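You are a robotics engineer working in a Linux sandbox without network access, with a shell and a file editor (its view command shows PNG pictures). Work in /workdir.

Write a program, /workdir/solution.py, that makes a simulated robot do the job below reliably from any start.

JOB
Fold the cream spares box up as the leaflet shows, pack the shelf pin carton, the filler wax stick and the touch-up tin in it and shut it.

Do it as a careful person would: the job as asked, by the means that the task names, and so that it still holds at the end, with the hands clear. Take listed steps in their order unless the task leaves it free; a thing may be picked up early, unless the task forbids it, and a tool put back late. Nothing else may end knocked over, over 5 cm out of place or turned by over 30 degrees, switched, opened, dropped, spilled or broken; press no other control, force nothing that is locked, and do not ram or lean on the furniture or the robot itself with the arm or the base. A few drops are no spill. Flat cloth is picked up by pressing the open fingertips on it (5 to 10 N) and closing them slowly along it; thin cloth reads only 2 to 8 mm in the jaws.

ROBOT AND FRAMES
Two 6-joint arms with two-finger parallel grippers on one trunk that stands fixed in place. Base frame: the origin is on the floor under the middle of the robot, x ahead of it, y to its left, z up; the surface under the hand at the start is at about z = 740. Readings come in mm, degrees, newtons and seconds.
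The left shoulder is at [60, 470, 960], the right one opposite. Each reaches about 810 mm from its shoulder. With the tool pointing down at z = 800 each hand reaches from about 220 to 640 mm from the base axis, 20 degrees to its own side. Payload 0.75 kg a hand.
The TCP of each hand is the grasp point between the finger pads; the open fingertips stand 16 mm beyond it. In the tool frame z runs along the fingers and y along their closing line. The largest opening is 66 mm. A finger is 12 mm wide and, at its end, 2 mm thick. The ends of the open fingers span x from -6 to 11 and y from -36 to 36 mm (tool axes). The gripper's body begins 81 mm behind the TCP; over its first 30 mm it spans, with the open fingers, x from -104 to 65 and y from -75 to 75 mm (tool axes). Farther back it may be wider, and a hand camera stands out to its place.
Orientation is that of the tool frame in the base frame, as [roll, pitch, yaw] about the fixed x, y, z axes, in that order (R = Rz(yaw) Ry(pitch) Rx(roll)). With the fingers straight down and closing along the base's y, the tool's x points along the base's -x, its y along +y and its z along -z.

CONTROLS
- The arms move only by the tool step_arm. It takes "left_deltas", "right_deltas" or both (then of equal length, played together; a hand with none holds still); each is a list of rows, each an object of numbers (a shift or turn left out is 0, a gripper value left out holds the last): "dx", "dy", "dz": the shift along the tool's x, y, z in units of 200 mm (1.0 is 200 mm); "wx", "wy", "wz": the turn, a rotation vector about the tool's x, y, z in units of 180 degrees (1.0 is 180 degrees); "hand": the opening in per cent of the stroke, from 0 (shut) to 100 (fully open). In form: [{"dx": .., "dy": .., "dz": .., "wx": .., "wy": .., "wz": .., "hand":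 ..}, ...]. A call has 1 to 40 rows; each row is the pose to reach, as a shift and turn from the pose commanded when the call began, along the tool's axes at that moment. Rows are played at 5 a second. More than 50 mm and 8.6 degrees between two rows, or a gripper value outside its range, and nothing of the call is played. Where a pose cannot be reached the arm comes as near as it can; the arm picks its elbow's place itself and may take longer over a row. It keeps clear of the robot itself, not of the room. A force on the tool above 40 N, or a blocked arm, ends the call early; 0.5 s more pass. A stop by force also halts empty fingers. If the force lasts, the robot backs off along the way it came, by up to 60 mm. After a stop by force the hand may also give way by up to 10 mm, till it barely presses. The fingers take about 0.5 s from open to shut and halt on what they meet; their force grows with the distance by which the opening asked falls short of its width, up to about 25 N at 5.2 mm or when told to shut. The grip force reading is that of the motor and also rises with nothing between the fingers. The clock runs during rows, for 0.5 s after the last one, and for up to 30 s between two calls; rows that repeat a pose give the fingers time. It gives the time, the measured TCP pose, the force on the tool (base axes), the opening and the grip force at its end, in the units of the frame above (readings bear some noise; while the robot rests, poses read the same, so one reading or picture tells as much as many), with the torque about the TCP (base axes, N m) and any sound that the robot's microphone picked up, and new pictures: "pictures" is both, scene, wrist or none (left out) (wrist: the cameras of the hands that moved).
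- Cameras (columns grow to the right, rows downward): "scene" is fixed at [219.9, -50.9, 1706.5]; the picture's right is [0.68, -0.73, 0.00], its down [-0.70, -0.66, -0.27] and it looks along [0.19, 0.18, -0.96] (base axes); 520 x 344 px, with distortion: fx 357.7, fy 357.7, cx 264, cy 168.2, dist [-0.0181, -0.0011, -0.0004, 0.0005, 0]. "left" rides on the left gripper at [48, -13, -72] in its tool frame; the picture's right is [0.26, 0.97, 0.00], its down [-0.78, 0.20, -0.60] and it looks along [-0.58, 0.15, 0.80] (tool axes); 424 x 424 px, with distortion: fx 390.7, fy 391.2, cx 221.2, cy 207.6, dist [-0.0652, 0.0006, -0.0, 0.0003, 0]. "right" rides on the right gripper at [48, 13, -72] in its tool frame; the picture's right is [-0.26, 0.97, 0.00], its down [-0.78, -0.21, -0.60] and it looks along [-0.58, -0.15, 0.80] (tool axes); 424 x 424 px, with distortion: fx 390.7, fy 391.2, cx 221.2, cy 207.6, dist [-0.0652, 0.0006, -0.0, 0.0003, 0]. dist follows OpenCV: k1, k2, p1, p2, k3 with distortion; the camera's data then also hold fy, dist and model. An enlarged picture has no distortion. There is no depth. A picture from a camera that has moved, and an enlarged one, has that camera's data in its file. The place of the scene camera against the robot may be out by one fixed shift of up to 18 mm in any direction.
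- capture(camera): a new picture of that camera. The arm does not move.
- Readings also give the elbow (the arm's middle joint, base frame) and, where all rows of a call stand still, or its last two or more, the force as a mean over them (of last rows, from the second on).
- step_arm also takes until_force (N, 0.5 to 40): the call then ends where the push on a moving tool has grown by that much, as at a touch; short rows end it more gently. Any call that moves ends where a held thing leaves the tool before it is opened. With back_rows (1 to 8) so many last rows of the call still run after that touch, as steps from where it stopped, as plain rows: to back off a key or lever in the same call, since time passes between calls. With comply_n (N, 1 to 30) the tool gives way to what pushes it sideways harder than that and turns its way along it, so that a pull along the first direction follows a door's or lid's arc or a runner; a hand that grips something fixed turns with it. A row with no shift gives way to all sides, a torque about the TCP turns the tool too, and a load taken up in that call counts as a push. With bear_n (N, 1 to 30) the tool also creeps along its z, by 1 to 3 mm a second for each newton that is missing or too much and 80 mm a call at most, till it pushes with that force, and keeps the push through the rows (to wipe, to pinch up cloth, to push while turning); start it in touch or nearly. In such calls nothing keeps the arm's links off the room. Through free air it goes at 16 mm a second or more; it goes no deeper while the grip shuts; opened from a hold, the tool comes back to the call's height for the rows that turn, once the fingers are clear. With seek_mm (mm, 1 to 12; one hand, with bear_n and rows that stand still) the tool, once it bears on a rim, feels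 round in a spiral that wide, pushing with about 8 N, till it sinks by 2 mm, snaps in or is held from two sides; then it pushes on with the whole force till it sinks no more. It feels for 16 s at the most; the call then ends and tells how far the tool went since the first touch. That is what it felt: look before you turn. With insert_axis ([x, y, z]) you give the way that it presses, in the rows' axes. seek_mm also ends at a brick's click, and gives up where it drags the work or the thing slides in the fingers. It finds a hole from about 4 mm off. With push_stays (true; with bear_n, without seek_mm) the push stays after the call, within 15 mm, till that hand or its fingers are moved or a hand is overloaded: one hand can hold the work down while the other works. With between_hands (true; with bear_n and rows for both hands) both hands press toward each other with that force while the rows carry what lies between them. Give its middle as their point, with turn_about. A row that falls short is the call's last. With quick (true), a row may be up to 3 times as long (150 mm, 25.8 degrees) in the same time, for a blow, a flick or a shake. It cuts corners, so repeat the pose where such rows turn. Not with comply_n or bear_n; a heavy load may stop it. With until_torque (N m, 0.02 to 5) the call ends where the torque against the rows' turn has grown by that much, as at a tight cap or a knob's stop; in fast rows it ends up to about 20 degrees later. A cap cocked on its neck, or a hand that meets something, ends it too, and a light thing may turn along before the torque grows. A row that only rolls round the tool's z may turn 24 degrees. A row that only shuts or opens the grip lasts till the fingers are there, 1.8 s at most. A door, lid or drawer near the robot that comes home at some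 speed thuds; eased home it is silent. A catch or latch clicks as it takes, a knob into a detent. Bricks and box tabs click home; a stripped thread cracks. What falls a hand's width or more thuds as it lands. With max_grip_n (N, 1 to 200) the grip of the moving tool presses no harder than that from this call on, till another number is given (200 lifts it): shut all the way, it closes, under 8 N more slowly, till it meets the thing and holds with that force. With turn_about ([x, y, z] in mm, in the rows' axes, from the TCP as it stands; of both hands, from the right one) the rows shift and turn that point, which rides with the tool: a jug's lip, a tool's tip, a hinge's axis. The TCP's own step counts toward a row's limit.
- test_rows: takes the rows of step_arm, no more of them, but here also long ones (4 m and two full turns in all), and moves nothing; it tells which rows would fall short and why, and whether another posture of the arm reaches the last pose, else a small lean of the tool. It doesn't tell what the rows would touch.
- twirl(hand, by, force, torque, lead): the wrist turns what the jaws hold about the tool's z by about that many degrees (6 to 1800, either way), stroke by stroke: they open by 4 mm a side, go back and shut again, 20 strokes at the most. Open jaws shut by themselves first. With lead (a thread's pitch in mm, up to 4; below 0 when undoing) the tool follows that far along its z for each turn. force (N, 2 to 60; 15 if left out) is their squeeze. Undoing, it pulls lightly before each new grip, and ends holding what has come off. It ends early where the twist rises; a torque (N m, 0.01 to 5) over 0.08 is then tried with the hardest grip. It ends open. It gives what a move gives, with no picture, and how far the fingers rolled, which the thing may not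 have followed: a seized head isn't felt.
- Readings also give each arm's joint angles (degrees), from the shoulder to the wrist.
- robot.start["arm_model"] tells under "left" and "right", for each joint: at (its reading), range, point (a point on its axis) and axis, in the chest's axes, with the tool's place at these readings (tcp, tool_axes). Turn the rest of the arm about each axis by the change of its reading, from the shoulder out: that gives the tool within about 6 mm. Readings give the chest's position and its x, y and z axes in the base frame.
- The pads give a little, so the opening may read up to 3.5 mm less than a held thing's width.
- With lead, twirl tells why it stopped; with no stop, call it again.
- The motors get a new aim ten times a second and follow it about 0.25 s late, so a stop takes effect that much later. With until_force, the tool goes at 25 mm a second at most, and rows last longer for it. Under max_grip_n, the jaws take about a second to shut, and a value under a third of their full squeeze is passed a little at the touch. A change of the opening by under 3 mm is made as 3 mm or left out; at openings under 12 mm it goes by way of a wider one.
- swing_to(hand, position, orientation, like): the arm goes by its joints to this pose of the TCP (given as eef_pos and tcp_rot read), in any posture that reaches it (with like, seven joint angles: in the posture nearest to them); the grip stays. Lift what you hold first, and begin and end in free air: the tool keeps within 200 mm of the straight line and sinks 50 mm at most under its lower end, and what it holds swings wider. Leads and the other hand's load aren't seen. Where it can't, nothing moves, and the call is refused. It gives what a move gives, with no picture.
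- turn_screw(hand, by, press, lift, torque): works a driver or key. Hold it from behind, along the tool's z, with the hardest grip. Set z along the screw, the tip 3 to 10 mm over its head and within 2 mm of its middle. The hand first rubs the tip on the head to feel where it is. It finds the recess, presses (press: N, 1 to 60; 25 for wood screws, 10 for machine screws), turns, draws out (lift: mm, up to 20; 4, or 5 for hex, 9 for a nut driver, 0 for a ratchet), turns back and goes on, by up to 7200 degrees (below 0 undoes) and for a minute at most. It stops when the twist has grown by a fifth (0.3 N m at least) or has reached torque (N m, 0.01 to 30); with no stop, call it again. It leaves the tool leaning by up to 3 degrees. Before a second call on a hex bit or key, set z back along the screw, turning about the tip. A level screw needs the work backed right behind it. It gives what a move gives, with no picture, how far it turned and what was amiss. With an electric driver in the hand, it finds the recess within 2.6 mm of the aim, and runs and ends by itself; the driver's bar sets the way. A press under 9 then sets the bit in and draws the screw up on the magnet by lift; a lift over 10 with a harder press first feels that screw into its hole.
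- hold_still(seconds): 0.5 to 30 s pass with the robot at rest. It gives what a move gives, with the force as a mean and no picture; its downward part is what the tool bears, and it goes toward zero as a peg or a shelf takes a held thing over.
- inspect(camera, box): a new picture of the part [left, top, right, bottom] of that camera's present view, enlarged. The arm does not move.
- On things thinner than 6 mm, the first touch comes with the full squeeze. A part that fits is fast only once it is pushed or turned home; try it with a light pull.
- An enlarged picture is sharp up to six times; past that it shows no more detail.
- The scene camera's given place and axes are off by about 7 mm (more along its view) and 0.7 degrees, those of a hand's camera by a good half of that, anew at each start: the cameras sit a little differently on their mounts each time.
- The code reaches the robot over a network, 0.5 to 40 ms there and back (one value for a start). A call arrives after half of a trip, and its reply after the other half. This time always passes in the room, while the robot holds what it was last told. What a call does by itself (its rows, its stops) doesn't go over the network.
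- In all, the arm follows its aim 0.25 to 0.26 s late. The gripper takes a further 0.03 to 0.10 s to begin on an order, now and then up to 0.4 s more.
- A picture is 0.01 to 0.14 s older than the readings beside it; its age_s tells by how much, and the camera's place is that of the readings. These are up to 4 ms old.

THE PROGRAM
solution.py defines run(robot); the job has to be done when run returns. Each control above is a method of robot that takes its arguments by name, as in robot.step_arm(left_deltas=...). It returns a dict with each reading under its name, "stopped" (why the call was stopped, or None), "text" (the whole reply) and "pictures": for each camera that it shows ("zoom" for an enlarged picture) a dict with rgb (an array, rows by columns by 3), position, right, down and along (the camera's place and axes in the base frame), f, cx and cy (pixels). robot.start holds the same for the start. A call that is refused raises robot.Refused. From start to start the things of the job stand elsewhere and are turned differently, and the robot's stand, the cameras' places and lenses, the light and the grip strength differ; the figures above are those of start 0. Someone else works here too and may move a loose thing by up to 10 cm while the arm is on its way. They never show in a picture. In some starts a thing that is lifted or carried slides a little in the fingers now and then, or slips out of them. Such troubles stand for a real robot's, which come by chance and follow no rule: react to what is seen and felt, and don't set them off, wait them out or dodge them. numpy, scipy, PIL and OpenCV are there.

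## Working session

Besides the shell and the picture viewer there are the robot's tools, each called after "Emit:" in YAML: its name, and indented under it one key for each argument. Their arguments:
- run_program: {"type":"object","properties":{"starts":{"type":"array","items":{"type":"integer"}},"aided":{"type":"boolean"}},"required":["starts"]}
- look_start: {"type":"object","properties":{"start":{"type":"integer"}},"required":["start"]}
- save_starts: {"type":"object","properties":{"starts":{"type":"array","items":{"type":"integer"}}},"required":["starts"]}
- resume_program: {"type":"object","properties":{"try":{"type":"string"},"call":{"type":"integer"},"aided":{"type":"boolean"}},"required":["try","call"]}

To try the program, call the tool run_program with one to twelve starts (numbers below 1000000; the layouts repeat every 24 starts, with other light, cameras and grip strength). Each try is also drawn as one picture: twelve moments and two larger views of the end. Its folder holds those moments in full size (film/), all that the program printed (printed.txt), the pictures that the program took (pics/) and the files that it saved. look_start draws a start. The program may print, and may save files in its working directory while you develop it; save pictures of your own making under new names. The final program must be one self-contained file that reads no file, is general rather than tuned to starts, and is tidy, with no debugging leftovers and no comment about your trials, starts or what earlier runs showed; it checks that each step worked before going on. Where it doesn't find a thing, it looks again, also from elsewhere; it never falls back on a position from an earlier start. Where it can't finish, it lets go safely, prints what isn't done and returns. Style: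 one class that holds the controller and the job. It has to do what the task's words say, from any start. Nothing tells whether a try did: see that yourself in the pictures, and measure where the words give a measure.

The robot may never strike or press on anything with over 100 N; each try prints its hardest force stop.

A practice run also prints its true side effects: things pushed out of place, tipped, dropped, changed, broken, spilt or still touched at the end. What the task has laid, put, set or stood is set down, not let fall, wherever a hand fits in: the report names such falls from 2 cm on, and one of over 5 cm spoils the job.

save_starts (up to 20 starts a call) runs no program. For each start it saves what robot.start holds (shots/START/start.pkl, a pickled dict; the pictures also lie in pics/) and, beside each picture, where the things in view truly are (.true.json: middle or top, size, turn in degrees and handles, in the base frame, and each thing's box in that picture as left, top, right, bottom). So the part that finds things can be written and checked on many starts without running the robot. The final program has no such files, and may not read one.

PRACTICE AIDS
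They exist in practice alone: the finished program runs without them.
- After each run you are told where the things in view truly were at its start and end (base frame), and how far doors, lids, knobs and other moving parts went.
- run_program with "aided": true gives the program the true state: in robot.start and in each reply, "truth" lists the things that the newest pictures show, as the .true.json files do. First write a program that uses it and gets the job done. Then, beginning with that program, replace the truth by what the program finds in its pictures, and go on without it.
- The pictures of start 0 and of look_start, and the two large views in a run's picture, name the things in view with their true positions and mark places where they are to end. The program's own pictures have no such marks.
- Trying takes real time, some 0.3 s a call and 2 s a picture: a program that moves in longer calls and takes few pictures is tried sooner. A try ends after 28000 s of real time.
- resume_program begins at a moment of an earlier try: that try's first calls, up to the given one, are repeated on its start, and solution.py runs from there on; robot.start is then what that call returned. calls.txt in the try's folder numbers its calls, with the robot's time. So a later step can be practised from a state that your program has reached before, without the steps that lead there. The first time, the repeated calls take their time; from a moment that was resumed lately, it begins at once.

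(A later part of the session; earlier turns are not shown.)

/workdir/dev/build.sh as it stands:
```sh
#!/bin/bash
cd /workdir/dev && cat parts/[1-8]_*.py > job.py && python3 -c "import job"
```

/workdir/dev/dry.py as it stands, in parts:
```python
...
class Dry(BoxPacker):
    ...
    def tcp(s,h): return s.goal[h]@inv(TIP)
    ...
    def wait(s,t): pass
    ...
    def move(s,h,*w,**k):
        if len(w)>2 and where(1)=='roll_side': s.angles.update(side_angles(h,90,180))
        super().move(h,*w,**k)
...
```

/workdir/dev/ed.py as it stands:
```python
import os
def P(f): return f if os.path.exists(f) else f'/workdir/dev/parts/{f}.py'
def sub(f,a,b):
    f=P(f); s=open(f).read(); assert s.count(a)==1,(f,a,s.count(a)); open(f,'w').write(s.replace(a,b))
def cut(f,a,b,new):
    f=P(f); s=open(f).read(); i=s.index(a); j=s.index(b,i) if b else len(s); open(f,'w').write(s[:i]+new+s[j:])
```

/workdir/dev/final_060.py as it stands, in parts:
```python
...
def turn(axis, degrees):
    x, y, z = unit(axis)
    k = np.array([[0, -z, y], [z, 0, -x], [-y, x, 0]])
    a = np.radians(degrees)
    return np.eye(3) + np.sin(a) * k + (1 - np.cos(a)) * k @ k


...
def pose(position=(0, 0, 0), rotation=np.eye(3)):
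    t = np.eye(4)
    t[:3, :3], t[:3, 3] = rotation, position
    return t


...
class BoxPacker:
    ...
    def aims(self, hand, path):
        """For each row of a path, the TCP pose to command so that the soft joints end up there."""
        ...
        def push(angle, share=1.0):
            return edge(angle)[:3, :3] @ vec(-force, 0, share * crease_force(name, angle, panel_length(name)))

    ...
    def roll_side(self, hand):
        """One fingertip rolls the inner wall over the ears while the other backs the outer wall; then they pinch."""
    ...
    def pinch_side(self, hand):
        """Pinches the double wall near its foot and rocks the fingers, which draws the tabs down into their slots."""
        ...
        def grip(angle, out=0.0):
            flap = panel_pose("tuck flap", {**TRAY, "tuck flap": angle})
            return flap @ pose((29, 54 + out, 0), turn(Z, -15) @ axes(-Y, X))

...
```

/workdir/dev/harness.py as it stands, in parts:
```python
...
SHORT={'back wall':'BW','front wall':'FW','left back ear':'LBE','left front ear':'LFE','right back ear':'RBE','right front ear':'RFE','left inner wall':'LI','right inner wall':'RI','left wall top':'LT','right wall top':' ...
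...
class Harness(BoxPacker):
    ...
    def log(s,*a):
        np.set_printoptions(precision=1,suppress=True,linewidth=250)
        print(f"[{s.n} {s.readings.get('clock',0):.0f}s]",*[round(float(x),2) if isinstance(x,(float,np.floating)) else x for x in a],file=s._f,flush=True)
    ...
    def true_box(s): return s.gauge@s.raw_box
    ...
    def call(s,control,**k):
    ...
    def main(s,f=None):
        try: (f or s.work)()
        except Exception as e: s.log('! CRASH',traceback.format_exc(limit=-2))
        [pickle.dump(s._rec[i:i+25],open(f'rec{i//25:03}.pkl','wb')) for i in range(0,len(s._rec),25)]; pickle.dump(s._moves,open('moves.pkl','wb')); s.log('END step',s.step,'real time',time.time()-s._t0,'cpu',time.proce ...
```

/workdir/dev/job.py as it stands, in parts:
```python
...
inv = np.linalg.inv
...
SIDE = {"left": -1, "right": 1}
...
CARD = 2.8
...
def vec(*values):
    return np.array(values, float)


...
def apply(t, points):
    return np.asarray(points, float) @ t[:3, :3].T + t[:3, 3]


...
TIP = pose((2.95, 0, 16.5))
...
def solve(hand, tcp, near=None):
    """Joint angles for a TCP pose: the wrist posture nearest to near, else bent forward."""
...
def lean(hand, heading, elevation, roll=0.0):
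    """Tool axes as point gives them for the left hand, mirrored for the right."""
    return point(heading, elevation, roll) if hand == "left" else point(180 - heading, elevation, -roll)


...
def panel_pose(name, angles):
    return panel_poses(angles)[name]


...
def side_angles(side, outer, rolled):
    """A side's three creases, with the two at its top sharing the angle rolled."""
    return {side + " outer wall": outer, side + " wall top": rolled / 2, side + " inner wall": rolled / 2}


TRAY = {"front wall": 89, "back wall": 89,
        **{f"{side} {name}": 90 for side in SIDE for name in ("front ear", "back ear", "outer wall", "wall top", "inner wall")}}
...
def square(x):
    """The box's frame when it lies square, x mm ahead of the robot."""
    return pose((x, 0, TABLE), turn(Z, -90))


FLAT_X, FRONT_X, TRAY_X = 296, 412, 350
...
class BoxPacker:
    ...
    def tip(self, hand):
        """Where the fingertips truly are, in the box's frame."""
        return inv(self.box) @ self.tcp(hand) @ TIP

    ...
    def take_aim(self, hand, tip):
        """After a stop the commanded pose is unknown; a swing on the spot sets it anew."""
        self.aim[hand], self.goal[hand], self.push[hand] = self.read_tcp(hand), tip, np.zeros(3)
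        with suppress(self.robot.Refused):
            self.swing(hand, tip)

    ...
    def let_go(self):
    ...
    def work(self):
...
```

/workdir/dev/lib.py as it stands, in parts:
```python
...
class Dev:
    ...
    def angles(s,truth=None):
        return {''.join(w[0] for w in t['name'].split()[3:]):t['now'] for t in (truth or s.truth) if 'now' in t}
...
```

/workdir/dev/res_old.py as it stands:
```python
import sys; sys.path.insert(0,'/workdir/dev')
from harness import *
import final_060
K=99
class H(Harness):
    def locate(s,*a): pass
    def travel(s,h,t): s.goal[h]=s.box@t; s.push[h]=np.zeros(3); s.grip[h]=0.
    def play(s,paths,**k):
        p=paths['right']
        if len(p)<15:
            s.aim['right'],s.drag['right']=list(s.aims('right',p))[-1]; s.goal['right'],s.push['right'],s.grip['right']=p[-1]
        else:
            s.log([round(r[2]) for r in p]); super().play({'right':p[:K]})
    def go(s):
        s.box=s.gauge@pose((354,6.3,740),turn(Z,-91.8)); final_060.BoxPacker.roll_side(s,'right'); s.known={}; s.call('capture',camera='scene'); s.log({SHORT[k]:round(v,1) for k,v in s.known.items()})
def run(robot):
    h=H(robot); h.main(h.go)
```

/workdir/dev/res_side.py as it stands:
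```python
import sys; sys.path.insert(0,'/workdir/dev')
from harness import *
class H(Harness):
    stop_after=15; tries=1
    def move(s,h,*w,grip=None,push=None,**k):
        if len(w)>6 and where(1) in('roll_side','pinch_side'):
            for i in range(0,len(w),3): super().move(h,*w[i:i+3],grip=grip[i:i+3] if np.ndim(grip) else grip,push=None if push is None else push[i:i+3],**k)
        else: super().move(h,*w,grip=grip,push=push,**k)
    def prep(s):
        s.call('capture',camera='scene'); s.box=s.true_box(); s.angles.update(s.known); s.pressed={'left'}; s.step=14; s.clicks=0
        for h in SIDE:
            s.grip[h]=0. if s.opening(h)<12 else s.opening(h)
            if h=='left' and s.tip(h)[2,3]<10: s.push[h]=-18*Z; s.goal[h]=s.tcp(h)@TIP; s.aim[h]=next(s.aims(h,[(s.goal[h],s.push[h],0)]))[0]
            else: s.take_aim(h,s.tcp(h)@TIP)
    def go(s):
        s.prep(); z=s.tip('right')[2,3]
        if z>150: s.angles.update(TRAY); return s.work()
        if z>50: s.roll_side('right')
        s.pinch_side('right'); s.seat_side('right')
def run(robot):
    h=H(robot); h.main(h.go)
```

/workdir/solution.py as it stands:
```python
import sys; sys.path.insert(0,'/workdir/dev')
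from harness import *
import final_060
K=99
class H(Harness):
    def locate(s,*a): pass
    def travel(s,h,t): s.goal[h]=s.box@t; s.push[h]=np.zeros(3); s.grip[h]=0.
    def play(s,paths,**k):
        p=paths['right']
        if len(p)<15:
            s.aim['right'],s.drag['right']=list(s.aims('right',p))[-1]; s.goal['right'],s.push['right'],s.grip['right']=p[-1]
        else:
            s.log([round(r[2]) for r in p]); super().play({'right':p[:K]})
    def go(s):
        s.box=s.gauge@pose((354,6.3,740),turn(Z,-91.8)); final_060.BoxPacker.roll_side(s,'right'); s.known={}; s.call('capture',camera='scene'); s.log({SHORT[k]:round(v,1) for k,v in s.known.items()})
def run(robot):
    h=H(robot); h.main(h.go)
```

```bash
cd /workdir && sed 's/^K=99/K=10/' dev/res_old.py > solution.py && grep -n "def roll_side" -A28 dev/final_060.py
```

```text
1358:    def roll_side(self, hand):
1359-        """One fingertip rolls the inner wall over the ears while the other backs the outer wall; then they pinch."""
1360-        name, g = hand + " inner wall", SIDE[hand]
1361-        tips, grips, pushes = [], [], []
1362-        for angle in np.r_[np.arange(70, 180, 10), np.arange(180, 241, 6)]:
1363-            outer = min(angle - 30, 90)
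1364-            wall = panel_pose(name, side_angles(hand, outer, angle - outer))
1365-            rotation = turn(X, 10) @ lean(hand, 0, np.interp(angle, (190, 240), (78, 90)), 90)
1366-            contact = apply(wall, (40, 0, -CARD / 2)) - 9 * Y
1367-            grips.append(min(94.7 - g * contact[0] + np.interp(angle, (120, 165, 185), (60, 14, 0)), 62))
1368-            tips.append(pose(contact + grips[-1] / 2 * rotation[:, 1] * np.sign(g * rotation[0, 1]), rotation))
1369-            pushes.append(wall[:3, 2] * np.interp(angle, (80, 150), (0, 2.5)))
1370-        self.travel(hand, pose(35 * g * X) @ tips[0])
1371-        self.locate(hand + " outer wall", name)
1372-        self.move(hand, pose(15 * g * X) @ tips[0], tips[0], grip=62)
1373-        self.move(hand, *tips, grip=grips, push=pushes)
1374-        self.angles.update({crease: angle for crease, angle in TRAY.items() if not crease.startswith(OTHER[hand])})
1375-
1376-    def pinch_side(self, hand):
1377-        """Pinches the double wall near its foot and rocks the fingers, which draws the tabs down into their slots."""
1378-        def straddle(opening, rock=-4.0):
1379-            return pose((SIDE[hand] * (94.7 - max(opening, 10) / 2), -5, 9), turn(X, 10) @ lean(hand, 0, 90 + rock, 90))
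1380-
1381-        self.move(hand, straddle(34), grip=[34], push=0 * Z, speed=40)
1382-        for _ in range(3):
1383-            self.move(hand, straddle(24), straddle(14), straddle(0), grip=[24, 14, 0])
1384-            self.wait(0.5)
1385-            if not 6.5 < self.opening(hand) < 11:
1386-                raise Failed(f"the {hand} wall did not close round its ears")
```

Emit:
resume_program:
  try: "060_start250"
  call: 591
  aided: true

```text
start 250: the program ran to its end; ended at 914 s after 2 calls; force stops 0; side effects: sp box is still touched; sp box right inner is still touched; picture: runs/073_start250/film.png
truly, at the start (base frame, mm): cream spares box middle [333.0, 141.0, 741.0], turned -110.0 degrees; shelf pin carton middle [327.0, 438.0, 749.0], turned 164.0 degrees; cream spares box inside top [337.0, 139.0, 743.0], turned -110.0 degrees; filler wax stick middle [455.0, 389.0, 748.0], turned -88.0 degrees; touch-up tin middle [430.0, -120.0, 750.0], turned -75.0 degrees; cream spares box left inner wall middle [400.0, 320.0, 741.0], turned to 0.0 degrees (shut 90.0, open 0.0); cream spares box left wall top middle [388.0, 289.0, 741.0], turned to 0.0 degrees (shut 90.0, open 0.0); cream spares box right wall top middle [279.0, -8.0, 741.0], turned to 0.0 degrees (shut 90.0, open 0.0); cream spares box left front ear middle [295.0, 276.0, 741.0], turned to -0.0 degrees (shut 90.0, open 0.0); cream spares box right outer wall middle [290.0, 24.0, 741.0], turned to -0.0 degrees (shut 90.0, open 0.0); cream spares box right inner wall middle [267.0, -39.0, 741.0], turned to 0.0 degrees (shut 90.0, open 0.0); cream spares box left outer wall middle [376.0, 257.0, 741.0], turned to -0.0 degrees (shut 90.0, open 0.0); cream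 spares box right back ear middle [372.0, 5.0, 741.0], turned to 0.0 degrees (shut 90.0, open 0.0); cream spares box right front ear middle [216.0, 63.0, 741.0], turned to -0.0 degrees (shut 90.0, open 0.0); cream spares box left back ear middle [451.0, 218.0, 741.0], turned to 0.0 degrees (shut 90.0, open 0.0); cream spares box right lid wing middle [455.0, -16.0, 741.0], turned to 0.0 degrees (shut 90.0, open 0.0)
truly, at the end (base frame, mm): cream spares box middle [354.0, 6.0, 741.0], turned -92.0 degrees; shelf pin carton middle [327.0, 438.0, 749.0], turned 164.0 degrees; cream spares box inside top [358.0, 6.0, 743.0], turned -92.0 degrees; filler wax stick middle [455.0, 389.0, 748.0], turned -88.0 degrees; touch-up tin middle [491.0, -292.0, 750.0], turned -83.0 degrees; cream spares box right wall top middle [351.0, -85.0, 806.0], turned to 22.9 degrees (shut 90.0, open 0.0); cream spares box right inner wall middle [352.0, -55.0, 818.0], turned to 49.5 degrees (shut 90.0, open 0.0); cream spares box left inner wall middle [357.0, 92.0, 773.0], turned to 91.3 degrees (shut 90.0, open 0.0); cream spares box front wall middle [299.0, 8.0, 772.0], turned to 88.0 degrees (shut 90.0, open 0.0); cream spares box right outer wall middle [351.0, -87.0, 772.0], turned to 90.5 degrees (shut 90.0, open 0.0); cream spares box left outer wall middle [357.0, 100.0, 772.0], turned to 89.5 degrees (shut 90.0, open 0.0); cream spares box right front ear middle [320.0, -80.0, 771.0], turned to 96.5 degrees (shut 90.0, open 0.0); cream spares box left wall top middle [357.0, 96.0, 803.0], turned to 88.0 degrees (shut 90.0, open 0.0); cream spares box right back ear middle [383.0, -84.0, 772.0], turned to 92.9 degrees (shut 90.0, open 0.0); cream spares box back wall middle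 [409.0, 4.0, 772.0], turned to 87.3 degrees (shut 90.0, open 0.0); cream spares box right lid wing middle [410.0, -100.0, 855.0], turned to 0.0 degrees (shut 90.0, open 0.0)
truly, parts that move: cream spares box left inner wall turns from 90 (shut) to 0 (open) degrees: 0 at the start, 0 to 91.3 on the way, 91.3 at the end; cream spares box left wall top turns from 90 (shut) to 0 (open) degrees: 0 at the start, 0 to 88 on the way, 88 at the end; cream spares box right wall top turns from 90 (shut) to 0 (open) degrees: 0 at the start, 0 to 22.9 on the way, 22.9 at the end; cream spares box left front ear turns from 90 (shut) to 0 (open) degrees: -0 at the start, -0 to -0 on the way, -0 at the end; cream spares box right outer wall turns from 90 (shut) to 0 (open) degrees: -0 at the start, -0 to 90.5 on the way, 90.5 at the end; cream spares box right inner wall turns from 90 (shut) to 0 (open) degrees: 0 at the start, 0 to 49.5 on the way, 49.5 at the end; cream spares box left outer wall turns from 90 (shut) to 0 (open) degrees: -0 at the start, -0 to 89.5 on the way, 89.5 at the end; cream spares box right back ear turns from 90 (shut) to 0 (open) degrees: 0 at the start, 0 to 92.9 on the way, 92.9 at the end
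```

```bash
cd /workdir && cat runs/073_start250/log.txt | cut -c1-400 | head; sed 's/^K=99/K=15/' dev/res_old.py > solution.py
```

```text
[124 911s] resumed /workdir/runs/064_start250/ck_124_s15_953.6_366.pkl 911.1_346
[124 911s] [-4, 11, 28, 46, 62, 62, 62, 62, 62, 62, 55, 50, 46, 46, 45, 44, 43, 41, 38, 36, 33, 29]
[125 914s]  .  r [86.1 -7.6 75.3] e [ 3.8  0.3 -1.4] F [ 7 -3  2] w 62.3 RT=23 RI=50 RBE=93 RFE=96 BW=87
[126 914s] {'RT': 22.9, 'RI': 49.5, 'LI': 91.3, 'FW': 88.0, 'RO': 90.5, 'LO': 89.5, 'RFE': 96.5, 'LT': 88.0, 'RBE': 92.9, 'BW': 87.3, 'RW': 0.0}
[126 914s] END step 15 real time 5.7 cpu 0.68
```

Emit:
resume_program:
  try: "060_start250"
  call: 591
  aided: true

```text
start 250: the program ran to its end; ended at 915 s after 2 calls; force stops 0; side effects: sp box is still touched; sp box right inner is still touched; picture: runs/074_start250/film.png
truly, at the start (base frame, mm): cream spares box middle [333.0, 141.0, 741.0], turned -110.0 degrees; shelf pin carton middle [327.0, 438.0, 749.0], turned 164.0 degrees; cream spares box inside top [337.0, 139.0, 743.0], turned -110.0 degrees; filler wax stick middle [455.0, 389.0, 748.0], turned -88.0 degrees; touch-up tin middle [430.0, -120.0, 750.0], turned -75.0 degrees; cream spares box left inner wall middle [400.0, 320.0, 741.0], turned to 0.0 degrees (shut 90.0, open 0.0); cream spares box left wall top middle [388.0, 289.0, 741.0], turned to 0.0 degrees (shut 90.0, open 0.0); cream spares box right wall top middle [279.0, -8.0, 741.0], turned to 0.0 degrees (shut 90.0, open 0.0); cream spares box left front ear middle [295.0, 276.0, 741.0], turned to -0.0 degrees (shut 90.0, open 0.0); cream spares box right outer wall middle [290.0, 24.0, 741.0], turned to -0.0 degrees (shut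 90.0, open 0.0); cream spares box right inner wall middle [267.0, -39.0, 741.0], turned to 0.0 degrees (shut 90.0, open 0.0); cream spares box left outer wall middle [376.0, 257.0, 741.0], turned to -0.0 degrees (shut 90.0, open 0.0); cream spares box right back ear middle [372.0, 5.0, 741.0], turned to 0.0 degrees (shut 90.0, open 0.0); cream spares box right front ear middle [216.0, 63.0, 741.0], turned to -0.0 degrees (shut 90.0, open 0.0); cream spares box left back ear middle [451.0, 218.0, 741.0], turned to 0.0 degrees (shut 90.0, open 0.0); cream spares box right lid wing middle [455.0, -16.0, 741.0], turned to 0.0 degrees (shut 90.0, open 0.0)
truly, at the end (base frame, mm): cream spares box middle [354.0, 6.0, 741.0], turned -92.0 degrees; shelf pin carton middle [327.0, 438.0, 749.0], turned 164.0 degrees; cream spares box inside top [358.0, 6.0, 743.0], turned -92.0 degrees; filler wax stick middle [455.0, 389.0, 748.0], turned -88.0 degrees; touch-up tin middle [491.0, -292.0, 750.0], turned -83.0 degrees; cream spares box right wall top middle [351.0, -85.0, 806.0], turned to 27.0 degrees (shut 90.0, open 0.0); cream spares box right inner wall middle [352.0, -57.0, 796.0], turned to 88.2 degrees (shut 90.0, open 0.0); cream spares box right outer wall middle [351.0, -87.0, 772.0], turned to 90.5 degrees (shut 90.0, open 0.0); cream spares box right front ear middle [320.0, -80.0, 771.0], turned to 96.5 degrees (shut 90.0, open 0.0); cream spares box left inner wall middle [357.0, 92.0, 773.0], turned to 91.3 degrees (shut 90.0, open 0.0); cream spares box right back ear middle [383.0, -84.0, 772.0], turned to 93.0 degrees (shut 90.0, open 0.0); cream spares box front wall middle [299.0, 8.0, 772.0], turned to 88.0 degrees (shut 90.0, open 0.0); cream spares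 box left outer wall middle [357.0, 100.0, 772.0], turned to 89.5 degrees (shut 90.0, open 0.0); cream spares box left wall top middle [357.0, 96.0, 803.0], turned to 88.0 degrees (shut 90.0, open 0.0); cream spares box back wall middle [409.0, 4.0, 772.0], turned to 87.3 degrees (shut 90.0, open 0.0); cream spares box right lid wing middle [410.0, -100.0, 855.0], turned to 0.0 degrees (shut 90.0, open 0.0)
truly, parts that move: cream spares box left inner wall turns from 90 (shut) to 0 (open) degrees: 0 at the start, 0 to 91.3 on the way, 91.3 at the end; cream spares box left wall top turns from 90 (shut) to 0 (open) degrees: 0 at the start, 0 to 88 on the way, 88 at the end; cream spares box right wall top turns from 90 (shut) to 0 (open) degrees: 0 at the start, 0 to 27 on the way, 27 at the end; cream spares box left front ear turns from 90 (shut) to 0 (open) degrees: -0 at the start, -0 to -0 on the way, -0 at the end; cream spares box right outer wall turns from 90 (shut) to 0 (open) degrees: -0 at the start, -0 to 90.5 on the way, 90.5 at the end; cream spares box right inner wall turns from 90 (shut) to 0 (open) degrees: 0 at the start, 0 to 88.2 on the way, 88.2 at the end; cream spares box left outer wall turns from 90 (shut) to 0 (open) degrees: -0 at the start, -0 to 89.5 on the way, 89.5 at the end; cream spares box right back ear turns from 90 (shut) to 0 (open) degrees: 0 at the start, 0 to 93 on the way, 93 at the end
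```

```bash
cd /workdir && cat > dev/res_new.py <<'EOF'
import sys; sys.path.insert(0,'/workdir/dev')
from harness import *
import final_060
class H(Harness):
    real=False
    def locate(s,*a): pass
    def hover(s,*a): pass
    def travel(s,h,t): s.goal[h]=s.box@t; s.push[h]=np.zeros(3); s.grip[h]=0.
    def play(s,paths,**k):
        p=paths['right']
        if len(p)<15 and not s.real:
            s.aim['right'],s.drag['right']=list(s.aims('right',p))[-1]; s.goal['right'],s.push['right'],s.grip['right']=p[-1]
        elif s.real==2 or s.real and len(p)>25:
            s.log([round(r[2]) for r in p]); super().play({'right':p},**k)
    def go(s):
        s.box=s.gauge@pose((354,6.3,740),turn(Z,-91.8)); final_060.BoxPacker.roll_side(s,'right'); s.real=1
        s.angles.update({'right wall top':20,'right inner wall':20}); s.roll_side('right')
        s.known={}; s.call('capture',camera='scene'); s.log({SHORT[k]:round(v,1) for k,v in s.known.items()})
        s.real=2; s.clicks=0; s.pinch_side('right'); s.log('clicks',s.clicks)
def run(robot):
    h=H(robot); h.main(h.go)
EOF
cp dev/res_new.py solution.py
```

```text
(no output)
```

Emit:
resume_program:
  try: "060_start250"
  call: 591
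  aided: true

```text
start 250: the program ran to its end; ended at 930 s after 10 calls; force stops 0; side effects: sp box is still touched; sp box front is still touched; picture: runs/075_start250/film.png
truly, at the start (base frame, mm): cream spares box middle [333.0, 141.0, 741.0], turned -110.0 degrees; shelf pin carton middle [327.0, 438.0, 749.0], turned 164.0 degrees; cream spares box inside top [337.0, 139.0, 743.0], turned -110.0 degrees; filler wax stick middle [455.0, 389.0, 748.0], turned -88.0 degrees; touch-up tin middle [430.0, -120.0, 750.0], turned -75.0 degrees; cream spares box left inner wall middle [400.0, 320.0, 741.0], turned to 0.0 degrees (shut 90.0, open 0.0); cream spares box left wall top middle [388.0, 289.0, 741.0], turned to 0.0 degrees (shut 90.0, open 0.0); cream spares box right wall top middle [279.0, -8.0, 741.0], turned to 0.0 degrees (shut 90.0, open 0.0); cream spares box left front ear middle [295.0, 276.0, 741.0], turned to -0.0 degrees (shut 90.0, open 0.0); cream spares box right outer wall middle [290.0, 24.0, 741.0], turned to -0.0 degrees (shut 90.0, open 0.0); cream spares box right inner wall middle [267.0, -39.0, 741.0], turned to 0.0 degrees (shut 90.0, open 0.0); cream spares box left outer wall middle [376.0, 257.0, 741.0], turned to -0.0 degrees (shut 90.0, open 0.0); cream spares box right back ear middle [372.0, 5.0, 741.0], turned to 0.0 degrees (shut 90.0, open 0.0); cream spares box right front ear middle [216.0, 63.0, 741.0], turned to -0.0 degrees (shut 90.0, open 0.0); cream spares box left back ear middle [451.0, 218.0, 741.0], turned to 0.0 degrees (shut 90.0, open 0.0); cream spares box right lid wing middle [455.0, -16.0, 741.0], turned to 0.0 degrees (shut 90.0, open 0.0)
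truly, at the end (base frame, mm): cream spares box middle [354.0, 6.0, 741.0], turned -92.0 degrees; shelf pin carton middle [327.0, 438.0, 749.0], turned 164.0 degrees; cream spares box inside top [358.0, 6.0, 743.0], turned -92.0 degrees; filler wax stick middle [455.0, 389.0, 748.0], turned -88.0 degrees; touch-up tin middle [491.0, -292.0, 750.0], turned -83.0 degrees; cream spares box right inner wall middle [351.0, -81.0, 774.0], turned to 98.1 degrees (shut 90.0, open 0.0); cream spares box right outer wall middle [351.0, -88.0, 772.0], turned to 89.6 degrees (shut 90.0, open 0.0); cream spares box right front ear middle [320.0, -83.0, 771.0], turned to 89.5 degrees (shut 90.0, open 0.0); cream spares box right wall top middle [351.0, -84.0, 803.0], turned to 81.2 degrees (shut 90.0, open 0.0); cream spares box right back ear middle [382.0, -85.0, 771.0], turned to 89.6 degrees (shut 90.0, open 0.0); cream spares box left inner wall middle [357.0, 92.0, 773.0], turned to 91.4 degrees (shut 90.0, open 0.0); cream spares box front wall middle [299.0, 8.0, 772.0], turned to 88.3 degrees (shut 90.0, open 0.0); cream spares box left outer wall middle [357.0, 99.0, 772.0], turned to 89.5 degrees (shut 90.0, open 0.0); cream spares box left wall top middle [357.0, 96.0, 803.0], turned to 88.0 degrees (shut 90.0, open 0.0); cream spares box back wall middle [409.0, 4.0, 772.0], turned to 88.9 degrees (shut 90.0, open 0.0); cream spares box right lid wing middle [407.0, -100.0, 855.0], turned to 0.0 degrees (shut 90.0, open 0.0)
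truly, parts that move: cream spares box left inner wall turns from 90 (shut) to 0 (open) degrees: 0 at the start, 0 to 91.4 on the way, 91.4 at the end; cream spares box left wall top turns from 90 (shut) to 0 (open) degrees: 0 at the start, 0 to 88 on the way, 88 at the end; cream spares box right wall top turns from 90 (shut) to 0 (open) degrees: 0 at the start, 0 to 98.1 on the way, 81.2 at the end; cream spares box left front ear turns from 90 (shut) to 0 (open) degrees: -0 at the start, -0 to -0 on the way, -0 at the end; cream spares box right outer wall turns from 90 (shut) to 0 (open) degrees: -0 at the start, -0 to 90.4 on the way, 89.6 at the end; cream spares box right inner wall turns from 90 (shut) to 0 (open) degrees: 0 at the start, 0 to 108.1 on the way, 98.1 at the end; cream spares box left outer wall turns from 90 (shut) to 0 (open) degrees: -0 at the start, -0 to 89.5 on the way, 89.5 at the end; cream spares box right back ear turns from 90 (shut) to 0 (open) degrees: 0 at the start, 0 to 90.1 on the way, 89.6 at the end
```

```bash
cd /workdir && cat runs/075_start250/log.txt | cut -c1-260 | head -40
```

```text
[124 911s] resumed /workdir/runs/064_start250/ck_124_s15_953.6_366.pkl 911.1_346
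[124 911s] [54, 54, 54, 54, 54, 54, 54, 54, 54, 54, 54, 54, 54, 54, 54, 54, 54, 54, 53, 52, 51, 51, 50, 50, 49, 48, 47, 47, 46, 46, 45, 44, 43, 42, 41, 40, 38, 37, 35, 34, 32]
[126 920s]  . roll_side r [82.2 -9.  24.5] e [ 3.4  0.  -1.4] F [ 5 -3  4] w 32.2 RT=98 RI=54 BW=87
[127 920s] {'RI': 54.2, 'RFE': 89.4, 'RO': 88.8, 'RT': 98.1, 'RBE': 89.4, 'LI': 91.3, 'FW': 88.0, 'LO': 89.5, 'LT': 88.0, 'BW': 87.3, 'RW': 0.0}
[127 920s] [33, 33, 34]
[128 922s]  . pinch_side r [79.1 -6.  10.3] e [ 1.4 -1.   1.3] F [ 1 -1  5] w 32.5 RI=58
[128 922s] [24, 14, 0]
[129 923s]  . pinch_side r [90.6 -5.4  9.8] e [ 0.9 -0.4  0.8] F [-7  3 -2] w 8.8 RI=108 RT=72
[130 924s] [0, 0, 0, 0, 0, 0]
[131 926s]  . pinch_side r [90.6 -5.5  9.5] e [ 0.9 -0.5  0.5] F [-7  4  4] w 8.8
[131 926s] [0, 0, 0, 0, 0, 0]
[132 927s] ! text: pinch_side ['heard: click, click']
[132 927s]  . pinch_side r [91.1 -5.4  8.4] e [ 1.4 -0.4 -0.6] F [ 6 -3 18] w 8.8 RI=100 RT=81
[132 927s] [0, 0, 0, 0, 0, 0]
[133 929s]  . pinch_side r [91.3 -5.3  8.7] e [ 1.6 -0.3 -0.3] F [ 2 -1  6] w 8.8
[133 929s] [24]
[134 930s]  . pinch_side r [89.4 -5.   8.6] e [-0.3  0.  -0.4] F [0 0 1] w 23.8 RI=98 BW=89
[134 930s] clicks 2
[134 930s] END step 15 real time 33.34 cpu 0.57
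```

```bash
cd /workdir && cp dev/res_side.py solution.py
```

```text
(no output)
```

Emit:
resume_program:
  try: "060_start250"
  call: 635
  aided: true

```text
start 250: the program ran to its end; ended at 1031 s after 37 calls; force stops 0; side effects: sp box right inner is still touched; picture: runs/076_start250/film.png
truly, at the start (base frame, mm): cream spares box middle [333.0, 141.0, 741.0], turned -110.0 degrees; shelf pin carton middle [327.0, 438.0, 749.0], turned 164.0 degrees; cream spares box inside top [337.0, 139.0, 743.0], turned -110.0 degrees; filler wax stick middle [455.0, 389.0, 748.0], turned -88.0 degrees; touch-up tin middle [430.0, -120.0, 750.0], turned -75.0 degrees; cream spares box left inner wall middle [400.0, 320.0, 741.0], turned to 0.0 degrees (shut 90.0, open 0.0); cream spares box left wall top middle [388.0, 289.0, 741.0], turned to 0.0 degrees (shut 90.0, open 0.0); cream spares box right wall top middle [279.0, -8.0, 741.0], turned to 0.0 degrees (shut 90.0, open 0.0); cream spares box left front ear middle [295.0, 276.0, 741.0], turned to -0.0 degrees (shut 90.0, open 0.0); cream spares box right outer wall middle [290.0, 24.0, 741.0], turned to -0.0 degrees (shut 90.0, open 0.0); cream spares box right inner wall middle [267.0, -39.0, 741.0], turned to 0.0 degrees (shut 90.0, open 0.0); cream spares box left outer wall middle [376.0, 257.0, 741.0], turned to -0.0 degrees (shut 90.0, open 0.0); cream spares box right back ear middle [372.0, 5.0, 741.0], turned to 0.0 degrees (shut 90.0, open 0.0); cream spares box right front ear middle [216.0, 63.0, 741.0], turned to -0.0 degrees (shut 90.0, open 0.0); cream spares box left back ear middle [451.0, 218.0, 741.0], turned to 0.0 degrees (shut 90.0, open 0.0);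 cream spares box right lid wing middle [455.0, -16.0, 741.0], turned to 0.0 degrees (shut 90.0, open 0.0)
truly, at the end (base frame, mm): cream spares box middle [352.0, 7.0, 741.0], turned -91.0 degrees; shelf pin carton middle [327.0, 438.0, 749.0], turned 164.0 degrees; cream spares box inside top [356.0, 7.0, 743.0], turned -91.0 degrees; filler wax stick middle [455.0, 389.0, 748.0], turned -88.0 degrees; touch-up tin middle [491.0, -292.0, 750.0], turned -83.0 degrees; cream spares box right inner wall middle [350.0, -110.0, 794.0], turned to 47.8 degrees (shut 90.0, open 0.0); cream spares box right front ear middle [320.0, -79.0, 771.0], turned to 97.4 degrees (shut 90.0, open 0.0); cream spares box right wall top middle [350.0, -137.0, 777.0], turned to 73.1 degrees (shut 90.0, open 0.0); cream spares box right outer wall middle [350.0, -113.0, 758.0], turned to 32.1 degrees (shut 90.0, open 0.0); cream spares box right back ear middle [383.0, -79.0, 772.0], turned to 102.6 degrees (shut 90.0, open 0.0); cream spares box right lid wing middle [409.0, -99.0, 855.0], turned to 0.0 degrees (shut 90.0, open 0.0); cream spares box front wall middle [298.0, 8.0, 772.0], turned to 88.3 degrees (shut 90.0, open 0.0); cream spares box lid middle [411.0, 6.0, 855.0], turned to -0.3 degrees (shut 90.0, open 0.0); cream spares box back wall middle [408.0, 6.0, 772.0], turned to 87.6 degrees (shut 90.0, open 0.0); cream spares box tuck flap middle [415.0, 6.0, 934.0], turned to -0.0 degrees (shut 90.0, open 0.0); cream spares box left wall top middle [354.0, 97.0, 803.0], turned to 88.0 degrees (shut 90.0, open 0.0)
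truly, parts that move: cream spares box left inner wall turns from 90 (shut) to 0 (open) degrees: 0 at the start, 0 to 91.4 on the way, 91.4 at the end; cream spares box left wall top turns from 90 (shut) to 0 (open) degrees: 0 at the start, 0 to 88 on the way, 88 at the end; cream spares box right wall top turns from 90 (shut) to 0 (open) degrees: 0 at the start, 0 to 103.3 on the way, 73.1 at the end; cream spares box left front ear turns from 90 (shut) to 0 (open) degrees: -0 at the start, -0 to 89.5 on the way, 89.5 at the end; cream spares box right outer wall turns from 90 (shut) to 0 (open) degrees: -0 at the start, -0 to 90.5 on the way, 32.1 at the end; cream spares box right inner wall turns from 90 (shut) to 0 (open) degrees: 0 at the start, 0 to 124.1 on the way, 47.8 at the end; cream spares box left outer wall turns from 90 (shut) to 0 (open) degrees: -0 at the start, -0 to 89.5 on the way, 89.5 at the end; cream spares box right back ear turns from 90 (shut) to 0 (open) degrees: 0 at the start, 0 to 105 on the way, 102.6 at the end
Trouble while trying to lock the right side: a pose was out of reach
The right hand could not withdraw: a pose was out of reach
```

```bash
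cd /workdir && cat runs/076_start250/log.txt | cut -c1-200 | head -70
```

```text
[124 989s] resumed /workdir/runs/064_start250/ck_124_s15_953.6_366.pkl 988.9_366
[132 993s] ? V is_locked/locate mis=0.006 [-0.   0.5 -0.2] RO=41/47 RT=90/36
[132 993s] DO lock the right side 1
[134 998s]  . crease_side/press/hover l [-31.5  -8.8 110.9] e [ 0.5 -2.8  0.9] F [-6 -4  1] w 66.1 BW=88
[135 1000s]  . fold_side/crease_side/press l [-32.2  -9.2  15.1] e [-0.2 -3.2  1.3] F [1 1 3] w 0.0
[136 1002s]  . fold_side/crease_side/press l [-32.7  -9.5   3.4] e [-0.7 -3.5 -0.4] F [-3 -3 15] w 0.0 BOXMOVE [ 0.1 -1.9] 0.83 tilt 0
[137 1004s]  . fold_side/crease_side/press l [-32.6  -9.3   3.4] e [-0.6 -3.3 -0.4] F [-6 -5 25] w 0.0
[140 1005s] ? V roll_side/locate mis=0.004 [-0.1  1.5 -0.3] RO=44/47 RT=90/36 RI=12/69
[142 1013s]  . fold_side/roll_side/hover r [124.  -10.7  89.9] e [ 0.3 -2.5 -0.5] F [ 1 -3  3] w 66.1
[143 1014s]  . fold_side/roll_side r [115.9  -5.2  55.7] e [3.1 3.  0.1] F [ 4  0 -1] w 49.0 RT=103 RO=20 RI=43 RBE=105 RFE=106
[144 1016s]  . fold_side/roll_side r [97.  -7.6 58.6] e [ 1.9  0.5 -0.3] F [ 1 -1 -2] w 49.0 RT=92 RO=24 RI=48
[145 1017s] ! text: fold_side/roll_side ['right hand out of reach, approached as far as the arm can: row 1 (row 1: joint 6 at its end (1 is at the shoulder); short by 4.0 mm and 2.0 degrees)']
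[147 1018s]  . fold_side/roll_side r [91.9 -9.  59.9] e [ 0.5 -1.2 -0.3] F [ 3 -1 -1] w 49.0 RT=88 RI=50 RBE=104 RFE=104
[147 1018s] ! FAIL Failed('a pose was out of reach') ['fold_side:1433', 'roll_side:1390', 'move:7', 'move:770', 'play:44', 'play:742']
[148 1019s]  . let_go r [90.8 -7.9 60.6] e [-0.7 -0.1  0.4] F [-1  1  1] w 49.0
[149 1020s]  . let_go r [92.3 -8.1 59.8] e [ 0.8 -0.3 -0.4] F [ 3 -2 -2] w 57.0 RO=22 RI=51 RFE=98
[150 1021s] ! text: let_go/withdraw ['right hand out of reach, approached as far as the arm can: row 2 (row 2: joint 6 at its end (1 is at the shoulder); short by 12.0 mm and 0.0 degrees)']
[152 1022s]  . let_go/withdraw r [89.2 -8.2 73.3] e [-0.5  0.6  0.4] F [-1  1 -1] w 57.0 RT=73 RO=32 RI=48
[153 1023s]  . let_go l [-33.1  -7.9   3.7] e [0. 0. 0.] F [-2  0  1] w 0.0
[154 1026s]  . let_go/withdraw l [-271.1   -8.3  126.1] e [-1.1 -0.4  1.1] F [ 3  5 -1] w 0.0
[156 1029s]  . let_go/withdraw l [-318.8    4.8  227.4] e [ 0.8 -2.  -4.1] F [ 0  0 -3] w 65.8
[161 1031s] ? V is_locked/locate mis=0.005 [-0.2  1.4 -0.4] RO=32/32 RI=12/48
[161 1031s] ! CRASH Traceback (most recent call last):
  File "/workdir/dev/job.py", line 1550, in attempt
    action()
    ~~~~~~^^
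  File "/workdir/dev/harness.py", line 59, in act
    if count[0]>s.tries: raise KeyError('dev: too many tries')
                         ^^^^^^^^^^^^^^^^^^^^^^^^^^^^^^^^^^^^^
KeyError: 'dev: too many tries'

[161 1031s] END step 14 real time 68.69 cpu 10.56
```

```bash
cd /workdir/dev && grep -n "^def lean" -A8 job.py && grep -n "^def point" -A10 job.py && grep -n "^def solve" -A30 job.py && python3 - <<'EOF'
from job import *
np.set_printoptions(precision=0,suppress=True)
for hand,g in SIDE.items():
  for twist in (90,-90):
    name=hand+' inner wall'
    def row(angle):
        outer = min(angle - 30, 90)
        wall = panel_pose(name, side_angles(hand, outer, angle - outer))
        rotation = turn(X, 10) @ lean(hand, 0, np.interp(angle, (190, 240), (78, 90)), twist)
        contact = apply(wall, (np.interp(angle, (120, 240), (35, 45)), 0, -CARD / 2)) - 9 * Y
        opening = np.interp(angle, (170, 200), (54, 94.7 - g * contact[0]))
        return pose(contact, rotation) @ pose(opening / 2 * np.sign(g * rotation[0, 1]) * Y)
    foot = pose((93.3 * g, 0, CARD / 2))
    print(hand,twist)
    for a in (54,42,30,18,0):
        t=foot @ pose(rotation=turn(Y, g * a)) @ inv(foot) @ row(192)
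        print(a,t[:3,3],solve(hand,square(TRAY_X)@t@inv(TIP)))
    print(240,solve(hand,square(TRAY_X)@row(240)@inv(TIP)))
EOF
```

```text
156:def lean(hand, heading, elevation, roll=0.0):
157-    """Tool axes as point gives them for the left hand, mirrored for the right."""
158-    return point(heading, elevation, roll) if hand == "left" else point(180 - heading, elevation, -roll)
159-
160-
161-def delta(step, opening):
162-    values = np.r_[step[:3, 3] / 200, rotvec(step[:3, :3]) / 180, np.clip(opening / 0.66, 0, 100)]
163-    return dict(zip(("dx", "dy", "dz", "wx", "wy", "wz", "hand"), values.tolist()))
164-
151:def point(heading, elevation, roll=0.0):
152-    """Tool axes: fingers pointing along heading (degrees from u) and down by elevation; at roll 0 the camera is underneath."""
153-    return turn(Z, heading) @ turn(Y, elevation - 90) @ axes(-Z, -X) @ turn(Z, roll)
154-
155-
156-def lean(hand, heading, elevation, roll=0.0):
157-    """Tool axes as point gives them for the left hand, mirrored for the right."""
158-    return point(heading, elevation, roll) if hand == "left" else point(180 - heading, elevation, -roll)
159-
160-
161-def delta(step, opening):
124:def solve(hand, tcp, near=None):
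125-    """Joint angles for a TCP pose: the wrist posture nearest to near, else bent forward."""
126-    g = SIDE[hand]
127-    w = tcp[:3, 3] - HAND * tcp[:3, 2] - shoulder(hand)
128-    upper, crank = norm(UPPER), np.arctan2(UPPER[0], UPPER[2])
129-    bend = np.arccos(np.clip((w @ w - upper ** 2 - FORE ** 2) / (2 * upper * FORE), -1, 1))
130-    lean = np.arctan2(norm(w[:2]), w[2]) - np.arctan2(FORE * np.sin(bend), upper + FORE * np.cos(bend))
131-    q1, q2, q3 = np.degrees([np.arctan2(w[1], w[0]), lean - crank, bend + crank])
132-    m = (turn(Z, q1) @ turn(Y, q2 + q3 - 90)).T @ tcp[:3, :3] @ FLANGE.T
133-    options = [np.r_[g * q1, q2, q3, np.degrees([g * np.arctan2(f * m[1, 0], -f * m[2, 0]),
134-                                                 f * np.arccos(np.clip(m[0, 0], -1, 1)),
135-                                                 g * np.arctan2(f * m[0, 1], f * m[0, 2])])] for f in (1, -1)]
136-    if near is None:
137-        return options[0]
138-    return min(options, key=lambda q: norm((q - near + 180) % 360 - 180))
139-
140-
141-def weight_torque(hand, joints):
142-    """The torque that the arm's own weight puts on each joint."""
143-    tcp, points, joint_axes = linkage(hand, joints)
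144-    torque = np.zeros(6)
145-    for mass, centre, count in ((0.75, apply(tcp, (-12, 0, -125)), 6), (0.75, (points[2] + points[3]) / 2, 3),
146-                                (0.8, 0.3 * points[1] + 0.7 * points[2], 2)):
147-        torque[:count] += (joint_axes * np.cross(centre - points, -9.81e-3 * mass * Z)).sum(1)[:count]
148-    return torque
149-
150-
151-def point(heading, elevation, roll=0.0):
152-    """Tool axes: fingers pointing along heading (degrees from u) and down by elevation; at roll 0 the camera is underneath."""
153-    return turn(Z, heading) @ turn(Y, elevation - 90) @ axes(-Z, -X) @ turn(Z, roll)
154-
left 90
54 [-124.   -8.   50.] [ 32.  35. 132. 128.  58.  94.]
42 [-113.   -8.   56.] [ 38.  27. 130. 124.  39. 104.]
30 [-101.   -8.   58.] [ 43.  23. 125. 105.  22. 126.]
18 [-89.  -8.  59.] [  49.   23.  117.   46.   16. -173.]
0 [-72.  -8.  55.] [  56.   29.  100.   -3.   36. -123.]
240 [  58.   36.   93.  -12.   46. -114.]
left -90
54 [-124.   -8.   50.] [ 31.  35. 131. 127.  58. -85.]
42 [-113.   -8.   56.] [ 37.  28. 129. 122.  39. -75.]
30 [-101.   -8.   58.] [ 42.  24. 124. 103.  22. -52.]
18 [-89.  -8.  59.] [ 48.  24. 116.  45.  16.   8.]
0 [-72.  -8.  55.] [55. 29. 99. -2. 36. 56.]
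240 [ 58.  37.  92. -12.  47.  65.]
right 90
54 [124.  -8.  50.] [ 32.  35. 132. 128.  58.  94.]
42 [113.  -8.  56.] [ 38.  27. 130. 124.  39. 104.]
30 [101.  -8.  58.] [ 43.  23. 125. 105.  22. 126.]
18 [89. -8. 59.] [  49.   23.  117.   46.   16. -173.]
0 [72. -8. 55.] [  56.   29.  100.   -3.   36. -123.]
240 [  58.   36.   93.  -12.   46. -114.]
right -90
54 [124.  -8.  50.] [ 31.  35. 131. 127.  58. -85.]
42 [113.  -8.  56.] [ 37.  28. 129. 122.  39. -75.]
30 [101.  -8.  58.] [ 42.  24. 124. 103.  22. -52.]
18 [89. -8. 59.] [ 48.  24. 116.  45.  16.   8.]
0 [72. -8. 55.] [55. 29. 99. -2. 36. 56.]
240 [ 58.  37.  92. -12.  47.  65.]
```

```bash
cd /workdir/dev && python3 - <<'EOF'
from ed import *
sub('7_fold','''        foot = pose((93.3 * g, 0, CARD / 2))
        way = ([foot @ pose(rotation=turn(Y, g * angle)) @ inv(foot) @ tips[0] for angle in range(54, -1, -6)] if sprung
               else [pose(out * g * X) @ tips[0] for out in (35, 35, 15, 0)])
        self.hover(hand, way[0], way[0][2, 3] + 40 * sprung)
        self.move(hand, *way, grip=grips[0])
''','''        way = ([vec(70 * g, 0, 40), *[turn(Y, g * angle) @ (62 * Z) - 62 * Z for angle in range(48, -1, -6)]] if sprung
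               else [out * g * X for out in (35, 15, 0)])
        way = [pose(step) @ tips[0] for step in way]
        self.hover(hand, way[0], way[0][2, 3])
        self.move(hand, way[0], *way, grip=grips[0])
''')
EOF
./build.sh && cat dry.py | head -40 && SPRUNG=1 python3 dry.py '[18]' roll_side 8 | head -20
cat > res_side2.py <<'EOF'
import sys; sys.path.insert(0,'/workdir/dev')
from harness import *
class H(Harness):
    stop_after=15; tries=1
    def prep(s):
        s.call('capture',camera='scene'); s.box=s.true_box(); s.angles.update(s.known); s.pressed={'left'}; s.step=14; s.clicks=0
        for h in SIDE:
            s.grip[h]=0. if s.opening(h)<12 else s.opening(h)
            if h=='left' and s.tip(h)[2,3]<10: s.push[h]=-18*Z; s.goal[h]=s.tcp(h)@TIP; s.aim[h]=next(s.aims(h,[(s.goal[h],s.push[h],0)]))[0]
            else: s.take_aim(h,s.tcp(h)@TIP)
    def go(s):
        s.prep(); z=s.tip('right')[2,3]
        if z>150: s.angles.update(TRAY); return s.work()
        s.roll_side('right'); s.wait(4); s.let_go(); s.work()
def run(robot):
    h=H(robot); h.main(h.go)
EOF
cp res_side2.py ../solution.py
```

```text
"""Dry run without the simulator: clearance and reach along every move."""
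import os,sys,json,glob,traceback
from clear import *
from harness import where
class R:
    class Refused(Exception): pass
class Dry(BoxPacker):
    def __init__(s,n,limit):
        import pickle; r=R(); r.start=pickle.load(open(f'/workdir/shots/{n}/start.pkl','rb')); super().__init__(r); s.limit=limit
        t={x['name']:x for x in json.load(open(f'/workdir/shots/{n}/pics/000_scene.true.json'))['things']}
        f=lambda x:pose((*x['centre'][:2],740),turn(Z,x['yaw'])); s.box=f(t['cream spares box']); s.things={k:f(t[k]) for k in THINGS}; s.far=apply(s.box,BLANK_EDGES[:,0])[:,0].max()+40; s.out={}; s.on=False; s.held=0
    def check(s,goal,grip):
        if not s.on: return
        for k,v in clearances({h:inv(s.box)@goal[h] for h in SIDE},{h:int(grip[h]/6)*6 for h in SIDE},s.angles,s.box,s.limit).items():
            d=s.out.setdefault(where(),{}); d[k]=min(v,d.get(k,99))
    def swing(s,h,tip):
        a,b=solve(h,s.goal[h]@inv(TIP)),solve(h,tip@inv(TIP))
        for k in np.linspace(0,1,9): s.check({**s.goal,h:forward(h,a+k*(b-a))@TIP},s.grip)
        s.goal[h]=tip
    def play(s,paths,**k):
        N=max(map(len,paths.values()))
        for i in sorted({*range(1,N,2),N-1}):
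            for h,p in paths.items(): s.goal[h],s.push[h],s.grip[h]=p[min(i,len(p)-1)]
            s.check(s.goal,s.grip)
    def tcp(s,h): return s.goal[h]@inv(TIP)
    def opening(s,h): return s.held
    def wait(s,t): pass
    def survey(s):
        for h in SIDE: s.park(h)
        s.on=True; s.tint['scene']=1
    def locate(s,*n): pass
    def find_thing(s,n): s.held=THINGS[n][0][1]
    def has_stayed(s,n,h): s.held=THINGS[n][0][1]; return True
    def free_spots(s,p): return p
    def pinch(s,h,n): s.shift(h,grip=0)
    def is_packed(s,n): return norm(s.thing(n)[:2,3])<80
    def is_tucked_in(s,a=60): return s.angles['lid']>70
    def carry(s,n,h,a,o,e): s.plans=getattr(s,'plans',[])+[f"{n.split()[-1]}>{(s.box@e)[:2,3].round().astype(int).tolist() if abs(e[0,3])>99 else h[0]}"]; super().carry(n,h,a,o,e)
    def pry(s,h,n,*a): super().pry(h,n,*a); s.angles[n]=20
    def sweep(s,h,n,*a):
18 carton>[330, 340] stick>[490, 340] tin>[330, -340] carton>l stick>l tin>r 
   fold_side/roll_side/hover r.d405-tuck flap=6 r.finger-right front ear=0
   fold_side/roll_side r.d405-tuck flap=6 r.finger-right front ear=0 l.finger-left wall top=1 l.finger-left outer wall=1 r.finger-right outer wall=3 r.finger-right wall top=1
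```

Emit:
resume_program:
  try: "060_start250"
  call: 590
  aided: true

```text
start 250: the program ran to its end; ended at 982 s after 49 calls; force stops 1, the hardest at 40 N; side effects: none; picture: runs/077_start250/film.png
truly, at the start (base frame, mm): cream spares box middle [333.0, 141.0, 741.0], turned -110.0 degrees; shelf pin carton middle [327.0, 438.0, 749.0], turned 164.0 degrees; cream spares box inside top [337.0, 139.0, 743.0], turned -110.0 degrees; filler wax stick middle [455.0, 389.0, 748.0], turned -88.0 degrees; touch-up tin middle [430.0, -120.0, 750.0], turned -75.0 degrees; cream spares box left inner wall middle [400.0, 320.0, 741.0], turned to 0.0 degrees (shut 90.0, open 0.0); cream spares box left wall top middle [388.0, 289.0, 741.0], turned to 0.0 degrees (shut 90.0, open 0.0); cream spares box right wall top middle [279.0, -8.0, 741.0], turned to 0.0 degrees (shut 90.0, open 0.0); cream spares box left front ear middle [295.0, 276.0, 741.0], turned to -0.0 degrees (shut 90.0, open 0.0); cream spares box right outer wall middle [290.0, 24.0, 741.0], turned to -0.0 degrees (shut 90.0, open 0.0); cream spares box right inner wall middle [267.0, -39.0, 741.0], turned to 0.0 degrees (shut 90.0, open 0.0); cream spares box left outer wall middle [376.0, 257.0, 741.0], turned to -0.0 degrees (shut 90.0, open 0.0); cream spares box right back ear middle [372.0, 5.0, 741.0], turned to 0.0 degrees (shut 90.0, open 0.0); cream spares box right front ear middle [216.0, 63.0, 741.0], turned to -0.0 degrees (shut 90.0, open 0.0); cream spares box left back ear middle [451.0, 218.0, 741.0], turned to 0.0 degrees (shut 90.0, open 0.0); cream spares box right lid wing middle [455.0, -16.0, 741.0], turned to 0.0 degrees (shut 90.0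, open 0.0)
truly, at the end (base frame, mm): cream spares box middle [352.0, 7.0, 741.0], turned -91.0 degrees; shelf pin carton middle [327.0, 438.0, 749.0], turned 164.0 degrees; cream spares box inside top [356.0, 7.0, 743.0], turned -91.0 degrees; filler wax stick middle [455.0, 389.0, 748.0], turned -88.0 degrees; touch-up tin middle [491.0, -292.0, 750.0], turned -83.0 degrees; cream spares box right lid wing middle [407.0, -99.0, 855.0], turned to 0.0 degrees (shut 90.0, open 0.0); cream spares box left lid wing middle [413.0, 110.0, 855.0], turned to 0.1 degrees (shut 90.0, open 0.0); cream spares box right wall top middle [349.0, -123.0, 793.0], turned to 57.1 degrees (shut 90.0, open 0.0); cream spares box right inner wall middle [350.0, -99.0, 816.0], turned to 28.9 degrees (shut 90.0, open 0.0); cream spares box left wall top middle [355.0, 97.0, 803.0], turned to 88.0 degrees (shut 90.0, open 0.0); cream spares box right outer wall middle [350.0, -105.0, 766.0], turned to 51.8 degrees (shut 90.0, open 0.0); cream spares box left outer wall middle [355.0, 101.0, 772.0], turned to 89.5 degrees (shut 90.0, open 0.0); cream spares box left back ear middle [386.0, 96.0, 771.0], turned to 89.5 degrees (shut 90.0, open 0.0); cream spares box left inner wall middle [355.0, 94.0, 773.0], turned to 91.4 degrees (shut 90.0, open 0.0); cream spares box left front ear middle [324.0, 98.0, 771.0], turned to 89.5 degrees (shut 90.0, open 0.0); cream spares box right back ear middle [382.0, -78.0, 771.0], turned to 102.6 degrees (shut 90.0, open 0.0)
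truly, parts that move: cream spares box left inner wall turns from 90 (shut) to 0 (open) degrees: 0 at the start, 0 to 91.4 on the way, 91.4 at the end; cream spares box left wall top turns from 90 (shut) to 0 (open) degrees: 0 at the start, 0 to 88 on the way, 88 at the end; cream spares box right wall top turns from 90 (shut) to 0 (open) degrees: 0 at the start, 0 to 98 on the way, 57.1 at the end; cream spares box left front ear turns from 90 (shut) to 0 (open) degrees: -0 at the start, -0 to 89.5 on the way, 89.5 at the end; cream spares box right outer wall turns from 90 (shut) to 0 (open) degrees: -0 at the start, -0 to 88.8 on the way, 51.8 at the end; cream spares box right inner wall turns from 90 (shut) to 0 (open) degrees: 0 at the start, 0 to 52.6 on the way, 28.9 at the end; cream spares box left outer wall turns from 90 (shut) to 0 (open) degrees: -0 at the start, -0 to 89.5 on the way, 89.5 at the end; cream spares box right back ear turns from 90 (shut) to 0 (open) degrees: 0 at the start, 0 to 143.3 on the way, 102.6 at the end
Trouble while trying to lock the right side: stopped in row 7 (right hand): the force on the tool passed its limit at 40 N (the readings are from after the stop); the commanded pose is now the measured one
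```

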